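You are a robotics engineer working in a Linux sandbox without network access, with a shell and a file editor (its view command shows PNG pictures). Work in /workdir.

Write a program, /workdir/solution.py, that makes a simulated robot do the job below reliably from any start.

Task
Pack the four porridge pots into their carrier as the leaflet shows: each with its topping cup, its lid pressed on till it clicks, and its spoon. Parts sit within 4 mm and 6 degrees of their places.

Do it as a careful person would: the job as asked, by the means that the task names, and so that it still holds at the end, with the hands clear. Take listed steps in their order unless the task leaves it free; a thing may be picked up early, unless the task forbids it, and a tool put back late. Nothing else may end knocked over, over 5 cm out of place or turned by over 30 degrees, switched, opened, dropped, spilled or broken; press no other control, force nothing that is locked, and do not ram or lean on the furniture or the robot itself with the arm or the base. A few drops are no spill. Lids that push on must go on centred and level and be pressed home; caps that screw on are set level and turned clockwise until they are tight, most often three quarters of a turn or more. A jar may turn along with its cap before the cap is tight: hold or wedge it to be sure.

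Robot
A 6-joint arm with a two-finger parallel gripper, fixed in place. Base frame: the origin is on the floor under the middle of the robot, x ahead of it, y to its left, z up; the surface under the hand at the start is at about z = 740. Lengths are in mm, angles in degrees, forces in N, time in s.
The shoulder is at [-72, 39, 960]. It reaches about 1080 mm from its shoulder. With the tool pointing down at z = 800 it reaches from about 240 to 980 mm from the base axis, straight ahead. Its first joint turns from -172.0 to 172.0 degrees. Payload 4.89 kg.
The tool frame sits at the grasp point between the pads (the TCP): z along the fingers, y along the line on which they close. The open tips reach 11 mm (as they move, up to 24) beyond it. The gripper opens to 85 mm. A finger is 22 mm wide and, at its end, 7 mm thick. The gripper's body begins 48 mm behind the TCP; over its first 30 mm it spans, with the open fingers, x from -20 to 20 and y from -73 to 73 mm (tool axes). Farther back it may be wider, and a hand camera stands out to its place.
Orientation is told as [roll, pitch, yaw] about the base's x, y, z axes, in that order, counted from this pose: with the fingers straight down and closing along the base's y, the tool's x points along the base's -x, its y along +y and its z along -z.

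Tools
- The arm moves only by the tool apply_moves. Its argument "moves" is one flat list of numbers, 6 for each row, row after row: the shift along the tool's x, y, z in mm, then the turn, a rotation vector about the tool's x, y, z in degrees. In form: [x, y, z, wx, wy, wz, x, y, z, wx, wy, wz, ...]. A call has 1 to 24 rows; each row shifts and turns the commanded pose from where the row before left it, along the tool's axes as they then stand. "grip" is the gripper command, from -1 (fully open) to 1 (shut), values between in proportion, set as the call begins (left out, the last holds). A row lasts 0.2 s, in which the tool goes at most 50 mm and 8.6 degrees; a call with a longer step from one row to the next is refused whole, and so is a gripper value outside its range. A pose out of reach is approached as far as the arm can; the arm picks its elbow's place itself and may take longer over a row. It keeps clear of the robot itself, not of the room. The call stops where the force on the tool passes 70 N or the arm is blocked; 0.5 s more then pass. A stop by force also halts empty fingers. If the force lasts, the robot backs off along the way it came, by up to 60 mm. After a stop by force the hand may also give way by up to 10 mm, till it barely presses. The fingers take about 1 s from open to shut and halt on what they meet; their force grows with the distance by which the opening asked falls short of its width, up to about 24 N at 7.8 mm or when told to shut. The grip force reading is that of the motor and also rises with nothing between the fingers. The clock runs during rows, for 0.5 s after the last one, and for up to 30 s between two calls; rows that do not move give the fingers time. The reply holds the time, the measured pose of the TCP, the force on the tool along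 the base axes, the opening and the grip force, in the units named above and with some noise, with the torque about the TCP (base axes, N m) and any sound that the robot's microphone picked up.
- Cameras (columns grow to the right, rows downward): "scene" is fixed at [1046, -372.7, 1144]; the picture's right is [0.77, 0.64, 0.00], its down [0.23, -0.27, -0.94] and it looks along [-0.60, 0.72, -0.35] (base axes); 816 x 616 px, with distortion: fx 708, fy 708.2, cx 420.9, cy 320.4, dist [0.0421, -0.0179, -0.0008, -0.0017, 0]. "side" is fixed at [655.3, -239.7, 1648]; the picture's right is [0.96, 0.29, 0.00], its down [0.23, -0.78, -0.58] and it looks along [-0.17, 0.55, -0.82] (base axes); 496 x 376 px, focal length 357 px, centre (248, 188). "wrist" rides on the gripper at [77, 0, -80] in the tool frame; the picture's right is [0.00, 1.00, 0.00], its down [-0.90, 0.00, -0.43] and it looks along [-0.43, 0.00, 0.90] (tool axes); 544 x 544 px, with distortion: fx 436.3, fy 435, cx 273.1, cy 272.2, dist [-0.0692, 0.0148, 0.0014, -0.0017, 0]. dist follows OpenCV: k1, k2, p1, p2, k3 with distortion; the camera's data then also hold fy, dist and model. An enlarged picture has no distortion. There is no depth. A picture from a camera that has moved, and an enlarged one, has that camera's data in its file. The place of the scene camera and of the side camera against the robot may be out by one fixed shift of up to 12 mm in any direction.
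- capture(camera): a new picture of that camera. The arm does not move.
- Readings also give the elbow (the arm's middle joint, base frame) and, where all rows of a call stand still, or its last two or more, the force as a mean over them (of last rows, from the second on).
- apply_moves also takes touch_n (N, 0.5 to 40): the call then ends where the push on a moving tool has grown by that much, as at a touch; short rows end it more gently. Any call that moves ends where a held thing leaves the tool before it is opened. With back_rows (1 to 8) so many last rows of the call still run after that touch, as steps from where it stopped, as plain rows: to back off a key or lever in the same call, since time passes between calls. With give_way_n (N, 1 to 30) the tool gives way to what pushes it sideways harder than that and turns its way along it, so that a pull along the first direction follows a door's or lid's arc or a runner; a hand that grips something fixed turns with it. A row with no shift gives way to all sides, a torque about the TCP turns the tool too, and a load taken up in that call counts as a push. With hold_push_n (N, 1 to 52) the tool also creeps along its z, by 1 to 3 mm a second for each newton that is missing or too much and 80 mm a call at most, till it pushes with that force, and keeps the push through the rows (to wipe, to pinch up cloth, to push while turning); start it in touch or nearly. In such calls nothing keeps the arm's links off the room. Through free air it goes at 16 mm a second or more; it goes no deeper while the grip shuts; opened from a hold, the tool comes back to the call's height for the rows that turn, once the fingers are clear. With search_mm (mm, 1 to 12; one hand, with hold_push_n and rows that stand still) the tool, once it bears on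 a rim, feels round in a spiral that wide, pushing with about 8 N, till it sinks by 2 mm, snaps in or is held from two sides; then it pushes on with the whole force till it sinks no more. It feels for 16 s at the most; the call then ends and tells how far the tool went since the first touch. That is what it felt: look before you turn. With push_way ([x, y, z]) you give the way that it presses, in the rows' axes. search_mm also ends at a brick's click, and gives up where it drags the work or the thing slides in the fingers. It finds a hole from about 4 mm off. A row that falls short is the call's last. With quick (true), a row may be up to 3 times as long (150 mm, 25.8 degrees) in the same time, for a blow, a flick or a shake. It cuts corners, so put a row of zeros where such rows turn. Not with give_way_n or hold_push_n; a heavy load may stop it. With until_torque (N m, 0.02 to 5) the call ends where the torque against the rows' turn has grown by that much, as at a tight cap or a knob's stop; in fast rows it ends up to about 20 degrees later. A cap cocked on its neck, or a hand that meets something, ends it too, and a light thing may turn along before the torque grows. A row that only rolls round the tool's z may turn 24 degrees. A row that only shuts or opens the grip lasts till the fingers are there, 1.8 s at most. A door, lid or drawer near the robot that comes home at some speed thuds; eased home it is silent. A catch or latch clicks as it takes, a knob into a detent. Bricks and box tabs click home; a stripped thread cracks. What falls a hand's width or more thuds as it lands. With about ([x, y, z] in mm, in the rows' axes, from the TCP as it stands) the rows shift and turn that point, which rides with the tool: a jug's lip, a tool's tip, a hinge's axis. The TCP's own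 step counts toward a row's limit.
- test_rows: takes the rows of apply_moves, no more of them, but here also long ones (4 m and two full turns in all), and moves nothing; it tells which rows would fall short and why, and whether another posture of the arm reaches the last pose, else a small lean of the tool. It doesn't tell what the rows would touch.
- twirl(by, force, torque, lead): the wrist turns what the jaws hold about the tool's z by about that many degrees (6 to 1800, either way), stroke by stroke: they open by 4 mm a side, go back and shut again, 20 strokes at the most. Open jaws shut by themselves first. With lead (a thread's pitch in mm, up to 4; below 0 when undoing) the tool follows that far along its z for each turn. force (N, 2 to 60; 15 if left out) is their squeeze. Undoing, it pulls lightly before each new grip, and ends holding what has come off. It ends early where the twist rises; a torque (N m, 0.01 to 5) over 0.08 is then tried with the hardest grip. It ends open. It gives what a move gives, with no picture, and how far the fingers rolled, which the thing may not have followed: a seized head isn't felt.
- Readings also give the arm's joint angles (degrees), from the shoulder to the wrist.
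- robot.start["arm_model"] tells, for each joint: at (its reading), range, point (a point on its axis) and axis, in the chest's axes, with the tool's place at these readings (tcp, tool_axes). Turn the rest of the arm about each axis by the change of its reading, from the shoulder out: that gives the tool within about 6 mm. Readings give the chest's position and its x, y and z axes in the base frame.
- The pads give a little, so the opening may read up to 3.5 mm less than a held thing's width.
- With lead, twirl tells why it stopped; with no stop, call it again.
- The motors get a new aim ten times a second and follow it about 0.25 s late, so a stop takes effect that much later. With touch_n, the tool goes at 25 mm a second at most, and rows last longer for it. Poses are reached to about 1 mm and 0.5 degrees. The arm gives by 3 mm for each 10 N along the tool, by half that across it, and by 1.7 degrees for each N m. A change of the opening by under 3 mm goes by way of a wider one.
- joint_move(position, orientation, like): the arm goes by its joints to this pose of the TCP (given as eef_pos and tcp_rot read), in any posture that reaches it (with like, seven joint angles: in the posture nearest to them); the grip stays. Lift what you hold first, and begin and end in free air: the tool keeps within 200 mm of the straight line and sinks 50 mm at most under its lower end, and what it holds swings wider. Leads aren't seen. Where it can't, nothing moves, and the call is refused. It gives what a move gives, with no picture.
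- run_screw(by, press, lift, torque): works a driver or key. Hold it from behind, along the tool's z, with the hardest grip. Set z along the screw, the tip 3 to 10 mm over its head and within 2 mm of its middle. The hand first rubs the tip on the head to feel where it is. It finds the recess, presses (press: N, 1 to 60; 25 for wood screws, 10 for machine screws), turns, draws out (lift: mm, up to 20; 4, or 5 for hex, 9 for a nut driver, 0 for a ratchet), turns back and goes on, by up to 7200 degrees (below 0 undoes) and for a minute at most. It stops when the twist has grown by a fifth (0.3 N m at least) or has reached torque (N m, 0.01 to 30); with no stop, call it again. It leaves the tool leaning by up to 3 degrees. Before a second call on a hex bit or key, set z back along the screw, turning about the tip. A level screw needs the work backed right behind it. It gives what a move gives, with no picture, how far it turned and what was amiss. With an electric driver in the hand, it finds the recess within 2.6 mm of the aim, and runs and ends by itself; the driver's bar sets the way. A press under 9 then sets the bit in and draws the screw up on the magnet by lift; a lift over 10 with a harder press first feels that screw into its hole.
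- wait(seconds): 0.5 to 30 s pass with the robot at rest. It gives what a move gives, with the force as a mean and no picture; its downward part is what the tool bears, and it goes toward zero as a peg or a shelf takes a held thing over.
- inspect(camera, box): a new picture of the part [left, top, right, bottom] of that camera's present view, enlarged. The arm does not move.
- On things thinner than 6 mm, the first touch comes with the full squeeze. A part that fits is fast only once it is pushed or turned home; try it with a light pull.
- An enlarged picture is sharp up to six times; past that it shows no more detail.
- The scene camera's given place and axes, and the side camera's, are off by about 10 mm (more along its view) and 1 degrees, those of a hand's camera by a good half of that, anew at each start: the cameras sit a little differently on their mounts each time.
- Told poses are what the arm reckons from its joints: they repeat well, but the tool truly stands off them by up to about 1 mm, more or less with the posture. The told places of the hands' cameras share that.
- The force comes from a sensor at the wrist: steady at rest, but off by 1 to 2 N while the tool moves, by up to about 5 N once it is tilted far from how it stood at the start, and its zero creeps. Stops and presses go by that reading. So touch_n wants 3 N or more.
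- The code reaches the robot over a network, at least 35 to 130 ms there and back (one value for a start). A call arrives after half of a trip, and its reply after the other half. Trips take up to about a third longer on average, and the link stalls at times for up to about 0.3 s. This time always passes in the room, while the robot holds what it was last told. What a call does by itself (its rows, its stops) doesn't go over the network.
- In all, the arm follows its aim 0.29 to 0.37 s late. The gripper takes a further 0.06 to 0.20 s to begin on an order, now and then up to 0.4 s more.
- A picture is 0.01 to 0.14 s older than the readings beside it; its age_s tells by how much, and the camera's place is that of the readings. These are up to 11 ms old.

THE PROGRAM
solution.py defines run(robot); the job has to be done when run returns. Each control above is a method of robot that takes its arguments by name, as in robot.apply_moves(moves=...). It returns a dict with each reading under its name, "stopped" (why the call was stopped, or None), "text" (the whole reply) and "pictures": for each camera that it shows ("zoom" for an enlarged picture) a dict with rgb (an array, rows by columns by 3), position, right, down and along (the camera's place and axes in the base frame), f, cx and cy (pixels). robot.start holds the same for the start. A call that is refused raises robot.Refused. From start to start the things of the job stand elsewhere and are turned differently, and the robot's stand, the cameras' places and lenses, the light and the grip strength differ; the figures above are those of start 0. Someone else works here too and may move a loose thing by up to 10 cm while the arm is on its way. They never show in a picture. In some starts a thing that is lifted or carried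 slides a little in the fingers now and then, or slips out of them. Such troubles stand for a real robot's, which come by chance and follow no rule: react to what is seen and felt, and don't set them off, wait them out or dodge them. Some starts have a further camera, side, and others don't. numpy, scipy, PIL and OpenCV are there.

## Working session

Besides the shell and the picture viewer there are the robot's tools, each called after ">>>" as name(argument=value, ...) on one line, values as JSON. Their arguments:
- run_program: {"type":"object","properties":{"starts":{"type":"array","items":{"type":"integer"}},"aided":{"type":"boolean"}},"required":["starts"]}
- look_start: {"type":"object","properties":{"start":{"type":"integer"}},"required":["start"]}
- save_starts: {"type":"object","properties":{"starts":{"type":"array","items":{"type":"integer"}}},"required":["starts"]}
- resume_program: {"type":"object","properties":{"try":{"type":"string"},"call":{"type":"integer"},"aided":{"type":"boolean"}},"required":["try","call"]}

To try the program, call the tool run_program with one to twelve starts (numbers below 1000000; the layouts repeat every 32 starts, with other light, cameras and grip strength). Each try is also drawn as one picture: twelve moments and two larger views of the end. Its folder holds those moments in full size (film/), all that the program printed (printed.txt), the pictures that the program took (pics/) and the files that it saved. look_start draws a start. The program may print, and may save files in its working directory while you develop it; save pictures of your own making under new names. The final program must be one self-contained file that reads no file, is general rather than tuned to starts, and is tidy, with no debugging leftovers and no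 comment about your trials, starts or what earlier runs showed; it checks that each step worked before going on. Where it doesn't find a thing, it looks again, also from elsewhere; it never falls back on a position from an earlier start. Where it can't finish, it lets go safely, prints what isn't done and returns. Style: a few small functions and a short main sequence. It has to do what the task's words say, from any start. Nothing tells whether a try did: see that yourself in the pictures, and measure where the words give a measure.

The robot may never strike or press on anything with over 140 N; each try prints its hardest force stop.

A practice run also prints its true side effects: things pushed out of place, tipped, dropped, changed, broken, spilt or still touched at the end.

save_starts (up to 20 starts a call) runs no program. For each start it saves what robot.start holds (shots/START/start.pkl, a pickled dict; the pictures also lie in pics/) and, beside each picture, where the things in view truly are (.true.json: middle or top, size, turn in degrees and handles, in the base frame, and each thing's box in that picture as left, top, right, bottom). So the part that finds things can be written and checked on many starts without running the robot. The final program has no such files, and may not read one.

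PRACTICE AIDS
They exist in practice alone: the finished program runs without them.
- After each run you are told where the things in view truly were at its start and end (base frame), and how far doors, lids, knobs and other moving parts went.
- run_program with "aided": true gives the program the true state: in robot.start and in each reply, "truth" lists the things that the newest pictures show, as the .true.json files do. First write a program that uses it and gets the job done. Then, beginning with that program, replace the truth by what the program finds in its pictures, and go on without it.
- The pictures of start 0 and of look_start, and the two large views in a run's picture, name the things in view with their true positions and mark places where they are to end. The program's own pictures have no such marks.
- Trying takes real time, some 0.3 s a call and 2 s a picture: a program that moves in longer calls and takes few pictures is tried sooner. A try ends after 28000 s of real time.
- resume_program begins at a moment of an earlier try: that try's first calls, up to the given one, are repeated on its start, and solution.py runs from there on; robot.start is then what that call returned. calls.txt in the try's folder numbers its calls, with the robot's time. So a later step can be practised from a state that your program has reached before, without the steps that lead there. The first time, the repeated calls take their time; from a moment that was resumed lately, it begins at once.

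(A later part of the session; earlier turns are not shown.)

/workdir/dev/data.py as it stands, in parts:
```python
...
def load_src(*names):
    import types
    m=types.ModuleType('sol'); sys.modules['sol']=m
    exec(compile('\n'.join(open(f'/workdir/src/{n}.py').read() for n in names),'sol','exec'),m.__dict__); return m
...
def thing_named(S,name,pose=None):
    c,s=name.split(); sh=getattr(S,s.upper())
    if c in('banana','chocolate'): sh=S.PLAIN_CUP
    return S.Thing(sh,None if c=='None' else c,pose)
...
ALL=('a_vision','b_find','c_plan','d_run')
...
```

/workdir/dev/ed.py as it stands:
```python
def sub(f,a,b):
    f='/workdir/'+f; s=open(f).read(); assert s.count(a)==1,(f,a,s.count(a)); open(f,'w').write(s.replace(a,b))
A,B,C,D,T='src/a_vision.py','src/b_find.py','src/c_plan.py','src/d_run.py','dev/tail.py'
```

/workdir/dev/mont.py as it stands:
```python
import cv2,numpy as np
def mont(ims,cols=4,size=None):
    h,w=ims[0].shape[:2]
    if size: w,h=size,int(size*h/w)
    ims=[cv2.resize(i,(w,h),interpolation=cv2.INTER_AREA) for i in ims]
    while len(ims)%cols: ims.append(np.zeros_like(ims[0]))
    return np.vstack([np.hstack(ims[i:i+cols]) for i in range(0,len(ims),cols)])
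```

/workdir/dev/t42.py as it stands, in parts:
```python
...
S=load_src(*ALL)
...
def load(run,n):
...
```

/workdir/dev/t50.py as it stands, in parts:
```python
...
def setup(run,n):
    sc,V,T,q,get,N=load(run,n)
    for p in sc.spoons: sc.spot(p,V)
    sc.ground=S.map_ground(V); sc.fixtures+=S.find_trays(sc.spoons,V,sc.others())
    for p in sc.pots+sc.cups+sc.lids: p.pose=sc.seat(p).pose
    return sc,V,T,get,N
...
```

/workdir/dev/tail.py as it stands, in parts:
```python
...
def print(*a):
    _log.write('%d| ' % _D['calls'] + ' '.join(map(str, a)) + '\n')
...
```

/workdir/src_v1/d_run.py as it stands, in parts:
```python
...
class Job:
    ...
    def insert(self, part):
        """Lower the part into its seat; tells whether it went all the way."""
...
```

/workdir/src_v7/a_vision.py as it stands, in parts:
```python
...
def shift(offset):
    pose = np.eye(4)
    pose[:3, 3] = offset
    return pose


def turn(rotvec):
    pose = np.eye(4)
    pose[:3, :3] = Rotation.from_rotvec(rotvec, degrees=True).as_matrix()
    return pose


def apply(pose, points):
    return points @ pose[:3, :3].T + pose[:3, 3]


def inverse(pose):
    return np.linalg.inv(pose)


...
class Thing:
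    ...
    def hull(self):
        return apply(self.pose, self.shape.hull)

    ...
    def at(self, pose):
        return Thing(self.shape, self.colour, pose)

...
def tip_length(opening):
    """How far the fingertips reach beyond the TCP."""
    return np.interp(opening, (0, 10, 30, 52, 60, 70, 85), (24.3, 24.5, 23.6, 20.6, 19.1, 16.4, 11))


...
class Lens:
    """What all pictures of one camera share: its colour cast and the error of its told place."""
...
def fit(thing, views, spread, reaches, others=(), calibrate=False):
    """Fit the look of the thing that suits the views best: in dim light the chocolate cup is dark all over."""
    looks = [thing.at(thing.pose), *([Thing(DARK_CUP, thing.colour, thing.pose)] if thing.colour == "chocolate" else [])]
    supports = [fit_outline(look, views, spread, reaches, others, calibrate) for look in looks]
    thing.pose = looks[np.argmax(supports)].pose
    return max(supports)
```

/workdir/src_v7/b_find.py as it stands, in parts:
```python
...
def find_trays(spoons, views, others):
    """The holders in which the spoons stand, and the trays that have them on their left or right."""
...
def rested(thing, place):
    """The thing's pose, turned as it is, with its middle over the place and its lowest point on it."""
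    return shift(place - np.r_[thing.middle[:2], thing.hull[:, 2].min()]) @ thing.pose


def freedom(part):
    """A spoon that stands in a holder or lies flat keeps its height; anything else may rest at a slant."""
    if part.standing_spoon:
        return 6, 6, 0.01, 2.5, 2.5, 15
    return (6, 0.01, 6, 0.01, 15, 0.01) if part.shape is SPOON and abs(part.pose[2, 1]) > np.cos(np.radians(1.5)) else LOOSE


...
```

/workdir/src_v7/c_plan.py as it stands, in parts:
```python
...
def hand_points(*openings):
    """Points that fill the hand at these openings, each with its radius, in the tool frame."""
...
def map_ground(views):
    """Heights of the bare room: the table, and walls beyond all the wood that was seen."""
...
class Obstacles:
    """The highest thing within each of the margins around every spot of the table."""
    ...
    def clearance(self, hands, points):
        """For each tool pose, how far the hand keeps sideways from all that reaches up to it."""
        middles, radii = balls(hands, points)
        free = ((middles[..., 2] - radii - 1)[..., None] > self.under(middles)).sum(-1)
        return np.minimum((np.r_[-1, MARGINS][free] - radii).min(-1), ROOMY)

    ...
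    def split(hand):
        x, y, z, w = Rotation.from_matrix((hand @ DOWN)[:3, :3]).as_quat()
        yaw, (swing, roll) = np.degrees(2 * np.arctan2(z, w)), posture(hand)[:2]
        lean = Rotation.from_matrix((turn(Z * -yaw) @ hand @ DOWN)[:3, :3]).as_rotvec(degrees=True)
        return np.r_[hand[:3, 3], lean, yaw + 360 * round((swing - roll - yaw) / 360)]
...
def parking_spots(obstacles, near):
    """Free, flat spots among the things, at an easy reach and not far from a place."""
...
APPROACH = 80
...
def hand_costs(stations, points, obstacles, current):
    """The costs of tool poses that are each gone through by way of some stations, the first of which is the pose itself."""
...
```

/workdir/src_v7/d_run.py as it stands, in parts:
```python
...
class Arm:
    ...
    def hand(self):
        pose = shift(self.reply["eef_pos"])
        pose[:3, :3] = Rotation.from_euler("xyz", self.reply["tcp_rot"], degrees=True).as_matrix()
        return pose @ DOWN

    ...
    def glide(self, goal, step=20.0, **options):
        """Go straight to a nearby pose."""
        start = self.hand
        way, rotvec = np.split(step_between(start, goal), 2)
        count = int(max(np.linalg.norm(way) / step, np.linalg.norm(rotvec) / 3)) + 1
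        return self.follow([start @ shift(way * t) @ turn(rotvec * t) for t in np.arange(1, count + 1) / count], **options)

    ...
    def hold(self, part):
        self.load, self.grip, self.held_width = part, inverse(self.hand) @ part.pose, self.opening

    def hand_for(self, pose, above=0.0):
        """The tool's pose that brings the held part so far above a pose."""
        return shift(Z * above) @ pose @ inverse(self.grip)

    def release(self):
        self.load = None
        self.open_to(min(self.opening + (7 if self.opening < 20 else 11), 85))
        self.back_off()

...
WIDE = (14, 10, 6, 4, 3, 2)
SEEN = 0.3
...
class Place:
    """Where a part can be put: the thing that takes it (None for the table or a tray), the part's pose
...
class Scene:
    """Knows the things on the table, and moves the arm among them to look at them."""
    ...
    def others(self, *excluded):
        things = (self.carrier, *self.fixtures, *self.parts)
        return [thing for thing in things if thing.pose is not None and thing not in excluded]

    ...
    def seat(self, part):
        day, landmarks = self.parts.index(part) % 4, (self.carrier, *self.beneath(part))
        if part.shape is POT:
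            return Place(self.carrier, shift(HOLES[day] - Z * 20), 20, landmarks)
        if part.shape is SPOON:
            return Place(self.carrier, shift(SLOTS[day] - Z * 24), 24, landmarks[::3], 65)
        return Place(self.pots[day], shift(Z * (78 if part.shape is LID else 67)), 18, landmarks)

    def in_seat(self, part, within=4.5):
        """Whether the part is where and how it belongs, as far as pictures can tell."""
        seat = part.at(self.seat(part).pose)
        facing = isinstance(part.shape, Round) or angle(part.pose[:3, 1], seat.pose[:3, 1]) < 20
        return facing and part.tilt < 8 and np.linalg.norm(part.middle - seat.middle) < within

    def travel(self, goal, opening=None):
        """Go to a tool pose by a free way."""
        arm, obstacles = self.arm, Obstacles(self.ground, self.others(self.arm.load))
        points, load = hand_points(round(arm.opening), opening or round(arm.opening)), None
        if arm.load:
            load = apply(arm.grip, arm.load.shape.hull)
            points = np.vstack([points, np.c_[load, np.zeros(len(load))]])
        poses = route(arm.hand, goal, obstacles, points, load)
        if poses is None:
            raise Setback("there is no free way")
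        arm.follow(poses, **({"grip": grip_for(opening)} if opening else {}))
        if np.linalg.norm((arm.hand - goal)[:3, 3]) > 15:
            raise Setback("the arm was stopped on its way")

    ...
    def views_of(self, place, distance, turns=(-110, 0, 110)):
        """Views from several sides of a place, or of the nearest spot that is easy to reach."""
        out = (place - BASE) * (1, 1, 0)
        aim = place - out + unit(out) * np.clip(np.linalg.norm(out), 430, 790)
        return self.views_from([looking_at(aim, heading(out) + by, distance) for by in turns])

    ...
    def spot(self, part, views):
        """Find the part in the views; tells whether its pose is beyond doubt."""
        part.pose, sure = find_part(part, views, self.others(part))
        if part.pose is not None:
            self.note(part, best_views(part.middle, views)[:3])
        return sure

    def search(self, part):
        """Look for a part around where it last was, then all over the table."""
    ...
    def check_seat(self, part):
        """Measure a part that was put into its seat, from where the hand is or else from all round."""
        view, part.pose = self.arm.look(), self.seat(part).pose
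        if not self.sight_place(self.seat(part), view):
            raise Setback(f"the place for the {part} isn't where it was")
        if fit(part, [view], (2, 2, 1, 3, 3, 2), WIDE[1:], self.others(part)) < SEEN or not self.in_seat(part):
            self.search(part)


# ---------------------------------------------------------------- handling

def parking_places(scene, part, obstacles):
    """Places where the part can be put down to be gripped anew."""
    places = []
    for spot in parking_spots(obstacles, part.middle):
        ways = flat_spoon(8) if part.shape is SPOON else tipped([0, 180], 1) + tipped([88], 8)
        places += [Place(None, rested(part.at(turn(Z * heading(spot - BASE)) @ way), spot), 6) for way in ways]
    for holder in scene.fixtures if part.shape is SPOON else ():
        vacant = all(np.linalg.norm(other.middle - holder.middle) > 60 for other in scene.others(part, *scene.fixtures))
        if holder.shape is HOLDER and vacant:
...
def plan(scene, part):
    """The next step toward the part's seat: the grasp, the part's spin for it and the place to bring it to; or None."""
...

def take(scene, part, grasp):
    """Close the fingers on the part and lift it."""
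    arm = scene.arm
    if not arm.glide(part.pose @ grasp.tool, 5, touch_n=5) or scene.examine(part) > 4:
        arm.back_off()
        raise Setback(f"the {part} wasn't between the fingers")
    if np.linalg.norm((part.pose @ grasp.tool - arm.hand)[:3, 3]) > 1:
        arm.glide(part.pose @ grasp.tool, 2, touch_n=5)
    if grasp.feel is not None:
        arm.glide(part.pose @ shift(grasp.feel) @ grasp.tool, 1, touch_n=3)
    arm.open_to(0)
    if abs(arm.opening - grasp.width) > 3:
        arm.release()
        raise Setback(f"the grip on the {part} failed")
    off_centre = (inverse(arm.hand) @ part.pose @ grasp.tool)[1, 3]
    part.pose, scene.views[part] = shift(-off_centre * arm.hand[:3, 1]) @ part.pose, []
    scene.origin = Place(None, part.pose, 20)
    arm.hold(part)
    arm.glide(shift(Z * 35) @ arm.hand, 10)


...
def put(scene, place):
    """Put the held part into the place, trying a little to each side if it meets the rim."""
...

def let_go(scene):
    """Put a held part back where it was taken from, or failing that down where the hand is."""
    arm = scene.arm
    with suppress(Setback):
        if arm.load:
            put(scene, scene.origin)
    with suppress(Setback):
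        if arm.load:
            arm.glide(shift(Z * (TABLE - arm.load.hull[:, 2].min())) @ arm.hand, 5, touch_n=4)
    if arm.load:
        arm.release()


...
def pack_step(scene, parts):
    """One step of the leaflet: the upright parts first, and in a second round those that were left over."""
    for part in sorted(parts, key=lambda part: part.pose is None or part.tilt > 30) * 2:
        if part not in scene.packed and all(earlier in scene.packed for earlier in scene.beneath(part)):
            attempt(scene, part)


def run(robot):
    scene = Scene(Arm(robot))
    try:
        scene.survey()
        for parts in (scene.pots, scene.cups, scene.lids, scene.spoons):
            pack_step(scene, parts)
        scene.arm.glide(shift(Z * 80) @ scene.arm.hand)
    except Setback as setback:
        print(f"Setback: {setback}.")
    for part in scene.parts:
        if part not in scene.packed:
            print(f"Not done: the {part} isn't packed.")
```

```bash
cd /workdir; cat src/b_find.py
```

```text
# ---------------------------------------------------------------- finding things

DAYS = [("red", "hazelnut"), ("yellow", "chocolate"), ("green", "raspberry"), ("blue", "banana")]
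LEVEL = (15, 15, 0.01, 0.01, 0.01, 15)
LOOSE = (6, 6, 6, 15, 15, 20)


def rows_of_four(marks, found):
    """Level poses that bring at least three of four marks onto the places found for each."""
    spacing, poses = np.linalg.norm(marks[1] - marks[0]), []
    for k in range(3):
        for a, b in product(found[k], found[k + 1]):
            if abs(np.linalg.norm(b - a) / spacing - 1) < 0.15:
                pose = shift((a + b) / 2) @ turn(Z * heading(b - a)) @ shift(-marks[k:k + 2].mean(0))
                hits = sum((np.linalg.norm(places - mark, axis=1) < spacing / 5).any()
                           for places, mark in zip(found, apply(pose, marks)))
                if hits >= 3 and not any(np.allclose(apply(pose, marks), apply(p, marks), atol=6) for p in poses):
                    poses.append(pose)
    return poses


def find_marked(shape, marks, colours, views, spread=LEVEL, riders=(), others=(), least=0.62):
    """The pose of the carrier or the leaflet, from its row of four marks, or None.
    riders are things that stand in it, with their poses in its frame."""
    best = None
    for view in views:
        found = [view.blobs(colour, TABLE + marks[0, 2], 20, 150 if colour == "slot" else 1500) for colour in colours]
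        for pose in rows_of_four(marks, found):
            thing, hiding = Thing(shape, None, pose), [*others, *(rider.at(pose @ rider.pose) for rider in riders)]
            fit(thing, [view], spread, (12, 8, 6, 4), hiding)
            support = fit(thing, views, spread, (6, 4, 3, 2), hiding)
            if support > least:
                best, least = thing.pose, support
    return best


def sight_carrier(view):
    """The carrier's pose in one view of a camera whose place is still in doubt."""
    return find_marked(CARRIER, SLOTS, ["slot"] * 4, [view], (15, 15, 20, 1, 1, 6), least=0.68)


def calibrate(carrier, views):
    """Find the camera's true place on the hand and the carrier's pose; tells how well they then agree."""
    sightings = [(view, pose) for view in views if (pose := sight_carrier(view)) is not None]
    if len(sightings) < 2:
        return 0.0
    rows = np.vstack([np.c_[view.pose[:3, :3], -X, -Y] for view, _ in sightings])
    found = np.linalg.lstsq(rows, np.concatenate([Z * TABLE - pose[:3, 3] for _, pose in sightings]), rcond=0.05)[0]
    views[0].lens.error = views[0].lens.error @ shift(found[:3])
    carrier.pose = shift([*found[3:], TABLE]) @ turn(Z * heading(sightings[-1][1][:3, 0]))
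    for reaches in ((12, 8, 6, 4), (4, 3, 2, 2)):
        for view in views:
            view.cover_fingers()
        support = fit(carrier, views, LEVEL, reaches, calibrate=True)
    return support


def find_trays(spoons, views, others):
    """The holders in which the spoons stand, and the trays that have them on their left or right."""
    found = []
    for spoon in spoons:
        if spoon.pose is not None and spoon.standing_spoon:
            foot = shift(spoon.pose[:3, 3]) @ turn(Z * heading(spoon.pose[:3, 0]))
            trays = [Thing(TRAY, None, foot @ shift([side, 128, -10])) for side in (-50, 50)]
            supports = [fit(tray, views, LEVEL, (14, 10, 6, 4, 3), others) for tray in trays]
            found += [Thing(HOLDER, None, foot)] + [trays[np.argmax(supports)]] * int(max(supports) > 0.5)
    return found


def tipped(tilts, count, spins=(0,)):
    """Attitudes with these tilts, each in so many directions."""
    return [turn(Z * yaw) @ turn(Y * tilt) @ turn(Z * spin)
            for tilt, spin, yaw in product(tilts, spins, np.arange(count) * 360 / count)]


def flat_spoon(count):
    """A lying spoon's attitudes, hollow down and hollow up."""
    return tipped([90], count, (90,)) + tipped([88.7], count, (-90,))


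def rested(thing, place):
    """The thing's pose, turned as it is, with its middle over the place and its lowest point on it."""
    return shift(place - np.r_[thing.middle[:2], thing.hull[:, 2].min()]) @ thing.pose


def freedom(part):
    """A spoon that stands in a holder or lies flat keeps its height; anything else may rest at a slant."""
    if part.standing_spoon:
        return 6, 6, 0.01, 2.5, 2.5, 15
    return (6, 0.01, 6, 0.01, 15, 0.01) if part.shape is SPOON and abs(part.pose[2, 1]) > np.cos(np.radians(1.5)) else LOOSE


def colour_patches(part, views, others, heights):
    """Places, at one of the heights, where the views agree best on the part's colour, other than on known things."""
    spots, places = [], []
    for view in views:
        free = view.free.copy()
        for other in others:
            if other.colour == part.colour or other.shape is LEAFLET:
                view.blank(free, other.hull)
            elif other.shape is CARRIER and apply(inverse(other.pose), view.eye)[1] < LABELS[0, 1]:
                view.blank(free, apply(other.pose, LABELS))
        for spot in view.blobs(part.colour, heights[0], 90, 7000, free):
            if np.hypot(*spot[:2]) < 1250:
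                spots.append(spot + np.outer((heights - spot[2]) / (view.eye - spot)[2], view.eye - spot))
    spots = np.reshape(spots, (-1, len(heights), 3)).swapaxes(0, 1)
    while spots.size and len(places) < (24 if len(heights) == 1 else 4):
        apart = np.linalg.norm(spots[:, :, None] - spots[:, None], axis=-1)
        height, spot = np.unravel_index((1 / (1 + (apart / 15) ** 2)).sum(-1).argmax(), apart.shape[:2])
        cluster = apart[height, spot] < 35
        if cluster.sum() > 1 or len(heights) == 1:
            places.append(spots[height, cluster].mean(0))
        spots = spots[:, ~cluster]
    return places


@cache
def grid(reach, step, heights):
    ticks = np.arange(-reach, reach + 1, step)
    return np.array(list(product(ticks, ticks, heights)), float)


def resting(part, attitudes, views, others):
    """Guesses, each with the shifts to be tried from it: on the table or a tray, at a patch of the part's colour."""
    places = colour_patches(part, views, others, np.array([TRAY_TOP + min(part.shape.centre[2], 35)]))
    for place, attitude in product(places, attitudes):
        guess = part.at(rested(part.at(attitude), np.r_[place[:2], TRAY_TOP]))
        yield guess, grid(45, 3, (0,) if guess.standing_spoon else (0, TABLE - TRAY_TOP))


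def perched(part, attitudes, views, others):
    """Guesses at any height, at a patch of the part's colour."""
    for place, attitude in product(colour_patches(part, views, others, np.arange(TABLE, TABLE + 150, 4)), attitudes):
        yield part.at(shift(place) @ attitude @ shift(-part.shape.centre)), grid(21, 3, range(-30, 31, 6))


def colourless(part, attitudes, views, others):
    """Guesses all over the table and the trays, for a part that doesn't show its colour."""
    places = grid(1080, 90, (TRAY_TOP,))
    for place, attitude in product(places[sum(view.sees(places) for view in views) > 1], attitudes):
        yield part.at(rested(part.at(attitude), place)), grid(45, 3, (0, TABLE - TRAY_TOP))


def searches(shape):
    """Kinds of guesses, each with the attitudes to try, the likeliest first."""
    if shape is SPOON:
        askew = tipped([0, 180], 12) + tipped(range(15, 180, 15), 20, (0, 45, 90, 135))
        return [(resting, tipped([0], 12)), (resting, flat_spoon(36)), (perched, askew)]
    upright, overturned, slanted = tipped([0], 1), tipped([180], 1), tipped([14, 27], 8)
    return [(resting, upright), (resting, slanted + overturned + tipped([90 if shape is POT else 70], 24)),
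            *([(colourless, overturned)] if shape is PLAIN_CUP else []),
            (perched, upright + slanted + overturned + tipped([45, 68, 90, 112, 135, 158], 16))]


def holder_of(part):
    """The holder that hides a standing spoon's foot, as a list."""
    return [Thing(HOLDER, None, part.pose)] if part.standing_spoon else []


def best_shift(thing, shifts, views, others):
    """Shift the thing to where its outline best parts its colour from the rest or, where it
    doesn't show its colour, best lies on edges; tells how well."""
    others = [other for other in others if other.shape is not TRAY and np.linalg.norm(other.middle - thing.middle) < 250]
    total, count = np.zeros(len(shifts)), 25
    for view in views:
        points, normals, polarity = contour(thing, view, others + holder_of(thing))
        if polarity.any():
            keep, mask, probes = np.flatnonzero(polarity)[::2], view.mask(thing.colour), ((-1.7, 1), (3.5, -1))
        else:
            keep, mask, probes = np.arange(0, len(points), 2), view.mask("edge"), ((0, 1), (4.5, -0.5), (-4.5, -0.5))
        moves = (view.project(thing.middle + shifts) - view.project(thing.middle)).clip(-500, 500).round().astype(np.int32)
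        mask = np.pad(mask, 600)
        moves, same = np.unique(moves @ (1, mask.shape[1]), return_inverse=True)
        for offset, weight in probes:
            pixels = view.project(apply(thing.pose, points[keep] + offset * normals[keep])).round().astype(np.int32) + 600
            total += mask.take(pixels @ (1, mask.shape[1]) + moves[:, None], mode="clip").sum(1)[same] / 255 * weight
        count += len(keep)
    thing.pose = shift(shifts[total.argmax()]) @ thing.pose
    return total.max() / count


def shortlist(scored, count):
    """The best of the scored guesses, spread over the places at which they are."""
    for _ in range(min(count, len(scored))):
        best = max(scored, key=lambda pair: pair[0])[1]
        scored = [(score - 0.07 * (np.linalg.norm(guess.middle - best.middle) < 120), guess)
                  for score, guess in scored if guess is not best]
        yield best


def best_views(place, views):
    """The four views that show most of the room around the place from nearest."""
    around = place + np.array(list(product((-35, 0, 35), repeat=3)))
    shown = [(view.sees(around).mean(), view) for view in views]
    shown.sort(key=lambda pair: -pair[0] ** 2 / np.linalg.norm(pair[1].eye - place))
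    return [view for share, view in shown[:4] if share > 0.25]


def plausible(thing, others):
    """Whether the thing rests on something, and is neither in the place of its like nor sunk into a pot."""
    tops = [other.hull[:, 2].max() for other in others if np.linalg.norm((other.middle - thing.middle)[:2]) < 170]
    doubled = any(other.shape.name == thing.shape.name and np.linalg.norm(other.middle - thing.middle) < 17 for other in others)
    sunk = any(other.shape is POT and POT.solid(apply(inverse(other.pose), thing.middle) + Z * 8) for other in others)
    return TABLE - 7 < thing.hull[:, 2].min() < max([TRAY_TOP, *tops]) + 10 and not doubled and not sunk


def wrong_way_up(lid, views, others):
    """A lid's outline is the same either way up, but only its open side has a rim that is lighter than what lies within."""
    evidence = 0
    for view in views:
        side = unit(apply(inverse(lid.pose), view.eye) - LID.centre)[2]
        rings = apply(lid.pose, np.array([ellipse(Z * LID.height * (side > 0), X * r, Y * r, 48)[:, :3] for r in (28.2, 25.5)]))
        seen = view.sees(rings[0]) & ~hidden(rings[0], view.eye, others)
        if abs(side) > 0.2 and seen.sum() > 15:
            rim, within = sample(view.tones, view.project(rings[:, seen])).max(-1)
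            evidence += (np.median(rim - within) - 0.05) * side
    return evidence > 0


def settle(part, view):
    """Slide the part along the line of sight, where its place is least sure, till it rests on the table or a tray."""
    low, sight = part.hull[:, 2].min(), unit(part.middle - view.eye)
    gap = min((TABLE - low, TRAY_TOP - low), key=abs)
    if abs(gap) < 4.5 and sight[2] < -0.5:
        part.pose = shift(sight * gap / sight[2]) @ part.pose


def find_part(part, views, others):
    """The part's pose wherever the views show it, or None, and whether that is beyond doubt.
    The less likely a pose, the better it has to fit."""
    found = [(0, None, False)]
    for rank, (kind, attitudes) in enumerate(searches(part.shape)):
        guesses = [(best_shift(guess, shifts, best_views(guess.middle, views)[:3], others), guess)
                   for guess, shifts in kind(part, attitudes, views, others)]
        for guess in shortlist(guesses, 4 + 2 * rank):
            chosen = best_views(guess.middle, views)
            fit(guess, chosen, freedom(guess), (8, 6, 6, 5), others)
            support = fit(guess, chosen, freedom(guess), (5, 4, 3, 2), others + holder_of(guess))
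            if support - 0.06 * rank > 0.42 and plausible(guess, others):
                found.append((support - 0.06 * rank, guess.pose, support > (0.55 if guess.standing_spoon else 0.68)))
        if any(sure for _, _, sure in found):
            break
    return max(found, key=lambda entry: entry[0])[1:]
```

```bash
cd /workdir/dev; cat > t52.py <<'EOF'
from t50 import *
def dump(sc,lens,name,p,extra=None):
    pickle.dump(dict(things=[(str(t),t.pose) for t in sc.others()],ground=sc.ground,tint=lens.tint,error=lens.error,part=str(p),packed=[str(q) for q in sc.parts if q is not p and sc.in_seat(q)]),open('/workdir/dev/'+name,'wb'))
sc,V,T,get,N=setup(42,140)
for p in sc.spoons[:2]: p.pose=sc.seat(p).pose
p=sc.spoons[2]; W=[get(k) for k in (333,335,337,340)]; sc.spot(p,W); v=get(344,20)
S.fit(p,[v,get(342,20)]+W,S.freedom(p),S.WIDE,sc.others(p)); dump(sc,v.lens,'s140.pkl',p)
sc,V,T,get,N=setup(42,142)
for p in sc.spoons[:3]: p.pose=sc.seat(p).pose
dump(sc,V[0].lens,'s142.pkl',sc.spoons[3])
EOF
python3 t52.py; cat > x_head.py <<'EOF'

def _restore(robot, name):
    import pickle
    d = pickle.load(open('/workdir/dev/' + name, 'rb'))
    arm = Arm.__new__(Arm); arm.robot, arm.reply, arm.heard = robot, robot.start, ""
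    arm.lens = Lens(d['tint']); arm.lens.error = d['error']; arm.load = arm.grip = arm.held_width = None
    sc = Scene(arm); sc.ground = d['ground']; names = {str(p): p for p in sc.parts}
    for n, pose in d['things']:
        if n in names: names[n].pose = pose
        elif n == 'None carrier': sc.carrier.pose = pose
        else: sc.fixtures.append(Thing(globals()[n.split()[1].upper()], None, pose))
    sc.packed = [names[n] for n in d['packed']]
    return sc, names[d['part']]
EOF
cat > x1.py <<'EOF'
def run(robot):
    sc, p = _restore(robot, 's140.pkl'); arm = sc.arm
    print(arm.hand[:3, 3], arm.opening)
    def shot(): robot.inspect(camera='scene', box=[270, 220, 520, 410])
    shot(); arm.glide(shift(Z * 35) @ arm.hand, 10); shot()
    arm.glide(shift(Z * 20) @ arm.hand, 30); shot()
    arm.glide(shift(Z * 43) @ arm.hand, 45); shot()
EOF
cd ..; cat src/a_vision.py src/b_find.py src/c_plan.py src/d_run.py dev/x_head.py dev/x1.py > solution.py; cat dev/resume.py | head -30
```

```text
# ---- resume harness
def _restore(s):
    folder, n = _RESUME
    looks = pickle.load(open(f'/workdir/runs/{folder}/looks.pkl', 'rb')); l = [l for l in looks if l['n'] <= n][-1]
    s.arm.lens.tint, s.arm.lens.error = l['tint'], l['error']; _D['calls'] = n
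    g = cv2.imread(f'/workdir/runs/{folder}/ground.png', 0)[::-1]; g = np.repeat(np.repeat(g, 2, 0), 2, 1)
    s.ground = np.where(g > 200, 3000, 740).astype(np.int16); names = {str(p): p for p in s.parts}; s.named = names
    for k in [k for k in looks if k['n'] <= n and len(k['things']) > 17]:
        for name, pose in k['things']:
            if name in names: names[name].pose = pose
    for name, pose in l['things']:
        if name == 'None carrier': s.carrier.pose = pose
        elif name not in names: s.fixtures.append(Thing(globals()[name.split()[1].upper()], None, pose))
    s.packed = [p for p in s.parts if p.pose is not None and s.in_seat(p)]
    for p in s.parts:
        if p not in s.packed and (p.pose is None or p.tilt > 30 or str(p) in _LOOK): s.search(p)
    if '_experiment' in globals() and not _experiment(s): raise Setback('experiment over')
Scene.survey = _restore
def _ai(s, robot): s.robot, s.reply, s.heard, s.lens, s.load, s.grip = robot, robot.start, '', Lens(np.ones(3)), None, None; s.held_width = None
Arm.__init__ = _ai
```

>>> resume_program(try="042_start140", call=305)

```text
start 140: the program ran to its end; ended at 645 s after 7 calls; force stops 0; side effects: pp pot3 on the floor; pp cup3 on the floor; pp lid3 on the floor; pp spoon2 is still touched; picture: runs/044_start140/film.png
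truly, at the start (base frame, mm): pot carrier middle [650.0, 499.0, 756.0], turned -136.0 degrees; porridge pot middle [554.0, 870.0, 782.0], turned 78.0 degrees; hazelnut cup middle [575.0, 591.0, 754.0], turned 17.0 degrees; porridge spoon middle [340.0, 609.0, 804.0], turned -44.0 degrees; porridge pot middle [489.0, 778.0, 792.0], turned -43.0 degrees; chocolate cup middle [919.0, 185.0, 754.0], turned -90.0 degrees; porridge spoon middle [268.0, 679.0, 804.0], turned -44.0 degrees; porridge pot middle [431.0, 949.0, 787.0], turned -72.0 degrees; raspberry cup middle [213.0, 739.0, 760.0], turned 175.0 degrees; porridge spoon middle [708.0, 252.0, 804.0], turned -45.0 degrees; porridge pot middle [291.0, 843.0, 782.0], turned -71.0 degrees; banana cup middle [965.0, 347.0, 764.0], turned 37.0 degrees; porridge spoon middle [778.0, 182.0, 804.0], turned -45.0 degrees; pot lid middle [616.0, 275.0, 750.0], turned -74.0 degrees; pot lid middle [827.0, 513.0, 750.0], turned -67.0 degrees; pot lid middle [774.0, 103.0, 750.0], turned 117.0 degrees
truly, at the end (base frame, mm): pot carrier middle [650.0, 499.0, 756.0], turned -136.0 degrees; porridge pot middle [744.0, 571.0, 796.0], turned 31.0 degrees; hazelnut cup middle [744.0, 571.0, 834.0], turned 21.0 degrees; porridge spoon middle [709.0, 608.0, 803.0], turned -136.0 degrees; porridge pot middle [687.0, 517.0, 796.0], turned -68.0 degrees; chocolate cup middle [687.0, 518.0, 834.0], turned -66.0 degrees; porridge spoon middle [652.0, 553.0, 803.0], turned -136.0 degrees; porridge pot middle [631.0, 461.0, 796.0], turned -174.0 degrees; raspberry cup middle [631.0, 461.0, 834.0], turned 126.0 degrees; porridge spoon middle [647.0, 395.0, 862.0], turned 64.0 degrees; porridge pot middle [443.0, 278.0, 713.0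], turned -22.0 degrees; banana cup middle [470.0, 303.0, 701.0], turned 157.0 degrees; porridge spoon middle [778.0, 182.0, 804.0], turned -45.0 degrees; pot lid middle [744.0, 571.0, 841.0], turned -30.0 degrees; pot lid middle [687.0, 517.0, 841.0], turned -83.0 degrees; pot lid middle [631.0, 461.0, 841.0], turned 161.0 degrees
[680.8 378.1 766.4] 10.4
```

```bash
cd /workdir; ls runs/044_start140/pics; python3 - <<'EOF'
import cv2,glob,sys
sys.path.insert(0,'dev')
from mont import mont
fs=sorted(glob.glob('runs/044_start140/pics/*zoom*.png'))[-4:]
cv2.imwrite('view/a.png',mont([cv2.imread(f) for f in fs],2,700))
EOF
```

```text
348_zoom.json
348_zoom.png
350_zoom.json
350_zoom.png
352_zoom.json
352_zoom.png
354_zoom.json
354_zoom.png
```

View /workdir/view/a.png

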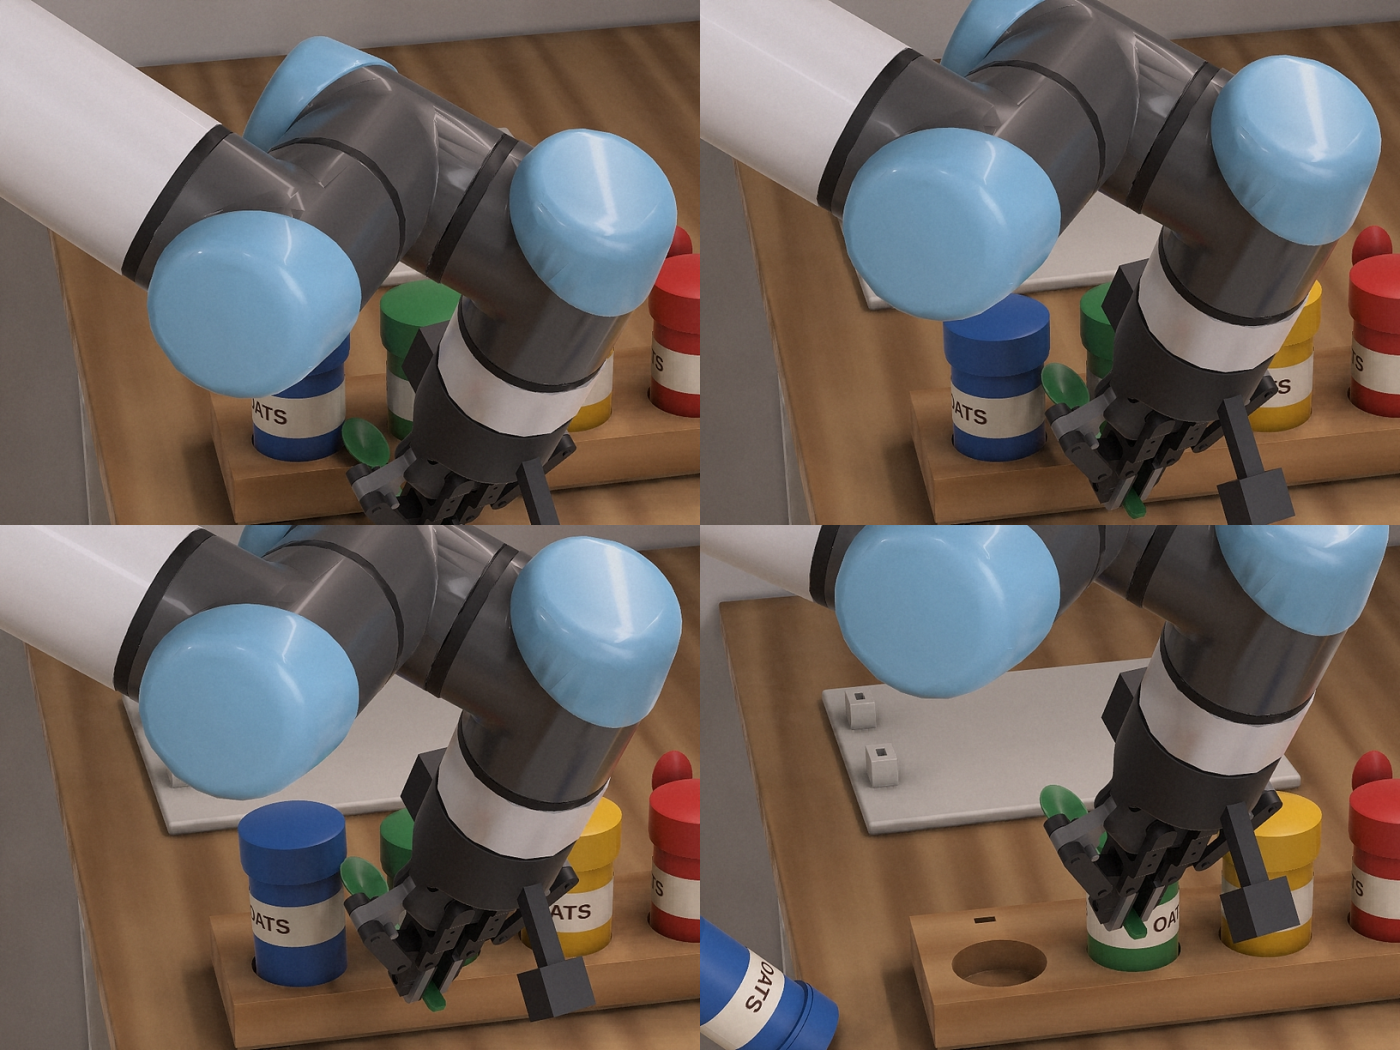

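```bash
cd /workdir/dev; cat > p40.py <<'EOF'
from ed import *
sub(D,'''    def release(self):
''','''    def load_points(self, sunk=0.0):
        """The held part's points in the tool frame, as they would be had it slid down by so much."""
        return np.pad(apply(inverse(self.hand), self.load.hull - Z * sunk), ((0, 0), (0, 1)))

    def release(self):
''')
sub(D,'''        """Go to a tool pose by a free way."""
''','''        """Go to a tool pose by a free way, with room for a held part to slide down as far as the fingertips."""
''')
sub(D,'''            load = apply(arm.grip, arm.load.shape.hull)
            points = np.vstack([points, np.c_[load, np.zeros(len(load))]])
''','''            slack = arm.load.hull[:, 2].max() - apply(arm.hand, Z * tip_length(arm.opening))[2]
            load, points = arm.load_points()[:, :3], np.vstack([points, arm.load_points(np.clip(slack - 14, 0, 22))])
''')
sub(D,'''    scene.origin = Place(None, part.pose, 20)
    arm.hold(part)
    arm.glide(shift(Z * 35) @ arm.hand, 10)
''','''    scene.origin = part.pose
    arm.hold(part)


def lift(scene):
    """Lift the held part. One that lies against another is first drawn aside, lest it catch under that one's rim."""
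    arm, obstacles = scene.arm, Obstacles(scene.ground, scene.others(scene.arm.load))
    ways = [0 * X] + [apply(turn(Z * yaw), X * far) for far, yaw in product((8, 16), range(0, 360, 30))]
    hands = np.array([shift(way + Z * 12) @ arm.hand for way in ways])
    room = np.minimum(obstacles.clearance(hands, arm.load_points()), 8)
    room[obstacles.clearance(hands, hand_points(round(arm.opening))) < 0] = -1
    if room.max() > room[0] and not arm.load.standing_spoon:
        arm.glide(hands[room.argmax()], 2, touch_n=3)
    arm.glide(shift(Z * 35) @ arm.hand, 10)
''')
sub(D,'''    """Close the fingers on the part and lift it."""
''','''    """Close the fingers on the part."""
''')
sub(D,'''        take(scene, part, grasp)
''','''        take(scene, part, grasp)
        lift(scene)
''')
sub(D,'''def let_go(scene):
    """Put a held part back where it was taken from, or failing that down where the hand is."""
    arm = scene.arm
    with suppress(Setback):
        if arm.load:
            put(scene, scene.origin)
''','''def safe_place(scene):
    """A free spot for the held part, away from the table's edge, or else where it was taken from."""
    arm, obstacles = scene.arm, Obstacles(scene.ground, scene.others(scene.arm.load))
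    poses = [scene.origin] + [rested(arm.load.at(turn(Z * yaw) @ scene.origin), spot)
                              for spot, yaw in product(parking_spots(obstacles, arm.load.middle), range(0, 360, 45))]
    hands = np.array([arm.hand_for(pose) for pose in poses])
    costs = hand_costs([hands, hands @ shift(Z * -APPROACH)], hand_points(round(arm.opening) + 11), obstacles, arm.hand)
    costs[0] = 1000
    return Place(None, poses[costs.argmin()], 20)


def let_go(scene):
    """Put a held part down at a safe place, or failing that where the hand is."""
    arm = scene.arm
    with suppress(Setback):
        if arm.load:
            put(scene, safe_place(scene))
''')
sub(D,'''            self.search(part)


# ---------------------------------------------------------------- handling
''','''            self.search(part)

    def review(self):
        """Look the packed parts over once more, and strike off those that have left their seats."""
        views = self.views_of(self.carrier.middle + Z * 50, 290, (-90, 0, 90))
        for part in [part for part in self.packed if part not in self.cups]:
            found = part.at(part.pose)
            if fit(found, views, (2, 2, 1, 3, 3, 2), WIDE[1:], self.others(part)) < SEEN or not self.in_seat(found):
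                self.packed.remove(part)


# ---------------------------------------------------------------- handling
''')
sub(D,'''        scene.arm.glide(shift(Z * 80) @ scene.arm.hand)
''','''        scene.review()
''')
EOF
python3 p40.py; grep -n "origin" ../src/d_run.py; cat tail.py
```

```text
133:        self.fan_offsets, self.origin = cycle([(0, 0), (10, 70), (-10, 30)]), None
405:    scene.origin = part.pose
459:    poses = [scene.origin] + [rested(arm.load.at(turn(Z * yaw) @ scene.origin), spot)

# ================= dev tail =================
import sys, pickle, time, traceback, os
np.set_printoptions(suppress=True, precision=1, linewidth=200)
_log = open('log.txt', 'w', buffering=1)
_D = dict(job=None, view=None, n=0, calls=0, truth=[], quiet=0, pics=[])
def print(*a):
    _log.write('%d| ' % _D['calls'] + ' '.join(map(str, a)) + '\n')
def _flush():
    v, job = _D['view'], _D['job']
    if v is None: return
    _D['view'] = None
    im = cv2.resize(v.rgb[..., ::-1].copy(), None, fx=1.5, fy=1.5, interpolation=cv2.INTER_CUBIC)
    for t in job.others():
        if t.shape is HOLDER or not v.sees(t.hull).any() or (t.middle - v.eye) @ v.pose[:3, 2] < 20: continue
        P, N, pol = contour(t, v, job.others(t))
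        if len(P):
            for (u, w), p in zip(v.project(apply(t.pose, P)), pol):
                cv2.circle(im, (int((u + .5) * 24 - 8), int((w + .5) * 24 - 8)), 13, (255, 0, 255) if p else (255, 255, 0), -1, cv2.LINE_AA, 4)
    cv2.imwrite('o%03d.jpg' % v.n, im, [1, 80])
_KNOWN = {'time_s','eef_pos','tcp_rot','ft_force','torque','width','gripper_force','joint angles','elbow','chest position','chest axes',"joints allow a turn about the tool's z of",'mean force'}
class _Robot:
    def __init__(s, r): s.r = r; s.start = r.start; s.Refused = r.Refused
    def __getattr__(s, name):
        def call(**kw):
            if name != 'capture': _flush()
            r = getattr(s.r, name)(**kw); _D['calls'] += 1
            if 'truth' in r: _D['truth'] = r['truth']
            if name != 'capture':
                extra = [l[:130] for l in r['text'].split('\n') if l.split(':')[0] not in _KNOWN and 'as much as was asked' not in l and not l.startswith('truth')]
                if extra or 'touch_n' in kw or 'hold_push_n' in kw or len(kw.get('moves', ())) == 6:
                    print('   mv', {k: round(v, 2) for k, v in kw.items() if k != 'moves' and not isinstance(v, list)}, r['eef_pos'], 'F', r['ft_force'], 'w', r['width'], *extra)
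            return r
        return call
def _true(t):
    c = [u for u in _D['truth'] if u['name'].split()[-1] == t.shape.name]
    if not c: return ''
    u = min(c, key=lambda u: np.linalg.norm(t.middle - u['centre']))
    return 'ERR %s tilt %.0f/%d' % (t.middle - u['centre'], t.tilt, u['tilt'])
_look = Arm.look
def _l(s):
    _flush(); v = _look(s); v.n = _D['calls']; _D['view'] = v
    _D['pics'].append(dict(n=v.n, hand=v.hand, opening=v.opening, error=s.lens.error, tint=s.lens.tint, told=v.told, truth=_D['truth'],
                           load=str(s.load), by=sys._getframe(1).f_code.co_name, things=[(str(t), t.pose) for t in _D['job'].others()]))
    return v
Arm.look = _l
_fit = fit
def fit(thing, views, *a, **k):
    b = thing.at(thing.pose); q = _fit(thing, views, *a, **k)
    if not _D['quiet']: print('   fit', thing, len(views), '%.2f' % q, 'by', thing.middle - b.middle, '%.1f' % Rotation.from_matrix((inverse(b.pose) @ thing.pose)[:3, :3]).magnitude().__mul__(57.3), _true(thing))
    return q
def _quiet(f):
    def g(*a, **k):
        _D['quiet'] += 1
        try: return f(*a, **k)
        finally: _D['quiet'] -= 1
    return g
find_part, find_marked = _quiet(find_part), _quiet(find_marked)
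def _wrap(name, show, owner=None):
    f = getattr(owner, name) if owner else globals()[name]
    def g(s, *a, **k):
        t0 = time.process_time(); r = f(s, *a, **k)
        print(name, *[x for x in a if isinstance(x, Thing)], show(s, a, r), 'cpu %.1f' % (time.process_time() - t0)); return r
    if owner: setattr(owner, name, g)
    else: globals()[name] = g
def _plan(s, a, r):
    if r is None: return 'NO STEP'
    g, spin, place = r; h1, h2 = a[0].pose @ spin @ g.tool, place.pose @ g.tool
    return 'z %.0f lean %.0f w %.0f slant %.0f/%.0f roll %.0f/%.0f stretch %.0f/%.0f to %s tilt %.0f' % (apply(g.tool, Z * 24)[2], angle(g.tool[:3, 2], -Z), g.width, angle(h1[:3, 2], -Z), angle(h2[:3, 2], -Z), posture(h1)[1], posture(h2)[1], posture(h1)[2], posture(h2)[2], place.host and place.host.shape.name, a[0].at(place.pose).tilt)
_wrap('plan', _plan)
_wrap('spot', lambda s, a, r: a[0].pose is not None and '%s %s tilt %.0f %s' % ('sure' if r else 'UNSURE', a[0].middle, a[0].tilt, _true(a[0])), Scene)
_wrap('lower', lambda s, a, r: '%s off %s' % (r, (inverse(a[0].pose) @ s.load.pose)[:3, 3]))
_wrap('check_seat', lambda s, a, r: '%s off %s tilt %.1f' % (s.in_seat(a[0]), a[0].middle - a[0].at(s.seat(a[0]).pose).middle, a[0].tilt), Scene)
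_wrap('examine', lambda s, a, r: '%.1f' % r, Scene)
_wrap('best_drag', lambda s, a, r: r and 'slant %.0f at %s way %s' % (angle(r[0][:3, 2], -Z), apply(inverse(s.pose) @ r[0], Z * 24), r[1]))

_wrap('search_carrier', lambda s, a, r: s.carrier.middle, Scene)
_wrap('survey', lambda s, a, r: 'lens %s fixtures %s' % (s.arm.lens.error[:3, 3], ' '.join(f.shape.name[0] for f in s.fixtures)), Scene)
_init = Scene.__init__
def _i(s, arm): _D['job'] = s; _init(s, arm)
Scene.__init__ = _i
_sb = Setback.__init__
def _s(s, *a): _sb(s, *a); print('SETBACK', *a)
Setback.__init__ = _s
_follow = Arm.follow; _dropped = set()
def _f(s, poses, **o):
    if s.load and sys._getframe(1).f_code.co_name == 'travel' and str(s.load) not in _dropped and any(k in str(s.load) for k in _DROP):
        _dropped.add(str(s.load)); rng = np.random.default_rng(int(abs(s.hand[:3, 3].sum()) * 100))
        pts = np.array([p[:3, 3] for p in poses]); d = np.r_[0, np.cumsum(np.linalg.norm(np.diff(pts, axis=0), axis=1))]
        k = max(1, int(np.searchsorted(d, d[-1] * rng.uniform(*_SPAN))) - 2); load = s.load
        _follow(s, poses[:k]); s.load = None
        if _TILT: s.glide(shift(Z * 25) @ s.hand @ turn(Y * _TILT)); 
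        else: _follow(s, poses[k:k + 3] or poses[-1:], grip=1 - 2 * (s.opening + 12) / 85)
        if _TILT: s.open_to(s.opening + 12)
        print('INJECT', load, (s.hand @ s.grip)[:3, 3]); s.glide(shift(Z * 50) @ s.hand); s.open_to(0); s.load = load; s.check_load()
    return _follow(s, poses, **o)
Arm.follow = _f
_run = run
def run(robot):
    t0 = time.process_time()
    try: _run(_Robot(robot))
    except Exception: print('CRASH', traceback.format_exc())
    _flush(); job = _D['job']
    print('END packed', len(job.packed), 'cpu %.0f' % (time.process_time() - t0))
    g = np.clip((job.ground.astype(int) - 700) * 2, 0, 255).astype(np.uint8); cv2.imwrite('ground.png', g[::-2, ::2])
    pickle.dump(_D['pics'], open('looks.pkl', 'wb'))
```

```bash
cd /workdir/dev; cat > p41.py <<'EOF'
from ed import *
sub(D,'room.max() > room[0] and','room.max() > max(room[0], 2) and')
sub(D,'self.views_of(self.carrier.middle + Z * 50, 290, (-90, 0, 90))','self.views_of(self.carrier.middle, 360, (-80, 0, 80))')
EOF
python3 p41.py; cat > t53.py <<'EOF'
from t42 import *
def one(a):
    sc,V,T,q,get,N=load(*a)
    for p in sc.parts: sc.spot(p,V)
    sc.ground=S.map_ground(V); sc.fixtures+=S.find_trays(sc.spoons,V,sc.others())
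    pickle.dump(dict(things=[(str(t),t.pose) for t in sc.others()],ground=sc.ground,hand=V[-1].hand),open('/workdir/dev/scenes/%d.pkl'%(a[1]%32),'wb'))
    return a,len(sc.others())
if __name__=='__main__':
    os.makedirs('scenes',exist_ok=True)
    from multiprocessing import Pool
    cv2.setNumThreads(1)
    R=[(42,n) for n in range(140,152)]+[(39,n) for n in range(128,140)]+[(35,n) for n in range(120,128)]
    for o in Pool(2).imap(one,R): print(o,end=' ',flush=True)
EOF
nproc; timeout 570 python3 t53.py
```

```text
2
((42, 140), 26) ((42, 141), 26) ((42, 142), 26) ((42, 143), 26) ((42, 144), 26) ((42, 145), 26) ((42, 146), 26) ((42, 147), 26) ((42, 148), 26) ((42, 149), 26) ((42, 150), 26) ((42, 151), 26) ((39, 128), 26) ((39, 129), 26) ((39, 130), 26) ((39, 131), 26) ((39, 132), 26) ((39, 133), 26) ((39, 134), 26) ((39, 135), 26) ((39, 136), 26) ((39, 137), 26) ((39, 138), 26) ((39, 139), 26) ((35, 120), 26) ((35, 121), 26) ((35, 122), 26) ((35, 123), 26) ((35, 124), 26) ((35, 125), 26) ((35, 126), 26) ((35, 127), 26) 
```

```bash
cd /workdir/dev; cat > t54.py <<'EOF'
from data import *
import time
np.set_printoptions(suppress=True,precision=1,linewidth=200)
S=load_src(*ALL)
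class Sim(S.Arm):
    hand=None; opening=85
    def __init__(s,hand): s.hand=hand; s.load=None; s.log=[]
    def follow(s,poses,**o):
        s.hand=poses[-1]; s.log.append((sys._getframe(2).f_code.co_name,poses,o))
        if 'grip' in o: s.opening=(1-o['grip'])*85/2
        if s.load: s.load.pose=s.hand@s.grip
        return True
def scene(k):
    d=pickle.load(open(f'scenes/{k}.pkl','rb')); sc=S.Scene(Sim(d['hand'])); sc.ground=d['ground']; names={str(p):p for p in sc.parts}
    for n,pose in d['things']:
        if n in names: names[n].pose=pose
        elif n=='None carrier': sc.carrier.pose=pose
        else: sc.fixtures.append(thing_named(S,n,pose))
    return sc
def one(k):
    sc=scene(k); arm=sc.arm; out='%2d '%k; top=0
    for group in (sc.pots,sc.cups,sc.lids,sc.spoons):
      for p in sorted(group,key=lambda p:p.tilt>30):
        for i in range(4):
            try:
                step=S.plan(sc,p)
                if step is None: out+=f'[{p} NO STEP] '; break
                g,spin,place=step; p.pose=p.pose@spin
                sc.travel(p.pose@g.tool@S.shift(S.Z*-80),g.opening); arm.hand=p.pose@g.tool; arm.opening=g.width; arm.hold(p); sc.origin=p.pose
                n=len(arm.log); h=arm.hand; S.lift(sc)
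                if len(arm.log)-n>1: out+='[%s aside %s] '%(p,(arm.hand-h)[:2,3].round())
                sc.travel(arm.hand_for(place.pose,place.depth+place.headroom))
                top=max(top,max(S.apply(q@arm.grip,p.shape.hull)[:,2].min() for q in arm.log[-1][1]))
                if p.colour in ('blue','banana'):
                    sp=S.safe_place(sc)
                    if sp.offset is sc.origin: out+=f'[{p} no safe place] '
                    else:
                        h=arm.hand; sc.travel(arm.hand_for(sp.pose,45)); arm.hand=h
                p.pose=place.pose; arm.hand=p.pose@g.tool@S.shift(S.Z*-80); arm.load=None
                if place.host is sc.seat(p).host: break
            except S.Setback as e:
                out+=f'[{p} {e}] '; arm.load=None; break
        p.pose=sc.seat(p).pose; sc.packed.append(p)
    return out+'top %.0f'%top
if __name__=='__main__':
    from multiprocessing import Pool
    cv2.setNumThreads(1)
    for o in Pool(2).imap(one,[int(a) for a in sys.argv[1:]] or range(32)): print(o,flush=True)
EOF
time timeout 570 python3 t54.py
```

```text
 0 top 889
 1 top 889
 2 top 889
 3 top 874
 4 top 874
 5 [yellow pot aside [-0.  8.]] top 874
 6 top 874
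 7 top 889
 8 top 875
 9 top 889
10 top 889
11 top 874
12 top 889
13 top 874
14 top 889
15 top 874
16 top 877
17 top 889
18 top 874
19 top 874
20 [yellow pot aside [-16.   0.]] top 874
21 top 874
22 top 874
23 top 874
24 top 874
25 top 878
26 top 874
27 top 889
28 top 874
29 top 874
30 [red pot aside [ 4. -7.]] top 889
31 top 874
real	3m14.721s
user	5m55.956s
sys	0m27.754s
```

```bash
cd /workdir; cat > dev/x2.py <<'EOF'
def run(robot):
    sc, p = _restore(robot, _FILE); arm = sc.arm
    sc.origin = p.pose; arm.hold(p); h = arm.hand
    lift(sc); print('lifted by', (arm.hand - h)[:3, 3])
    robot.inspect(camera='scene', box=[270, 220, 520, 410])
    if _FILE == 's140.pkl':
        place = safe_place(sc); print('safe', place.pose[:3, 3])
        let_go(sc); sc.search(p)
    else:
        try:
            put(sc, sc.seat(p)); sc.check_seat(p)
        except Setback as e:
            print('SETBACK', e); let_go(sc); sc.search(p)
    pack_step(sc, sc.spoons)
    f = fit
    def g(t, *a):
        q = f(t, *a); print('review', t, '%.2f' % q, sc.in_seat(sc.parts[[str(u) for u in sc.parts].index(str(t))]), np.round(t.middle, 1), '%.1f' % t.tilt); return q
    globals()['fit'] = g
    sc.review(); print(len(sc.packed), 'packed')
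EOF
cat src/a_vision.py src/b_find.py src/c_plan.py src/d_run.py dev/x_head.py dev/x2.py > solution.py; echo "_FILE='s140.pkl'" >> solution.py
```

```text
(no output)
```

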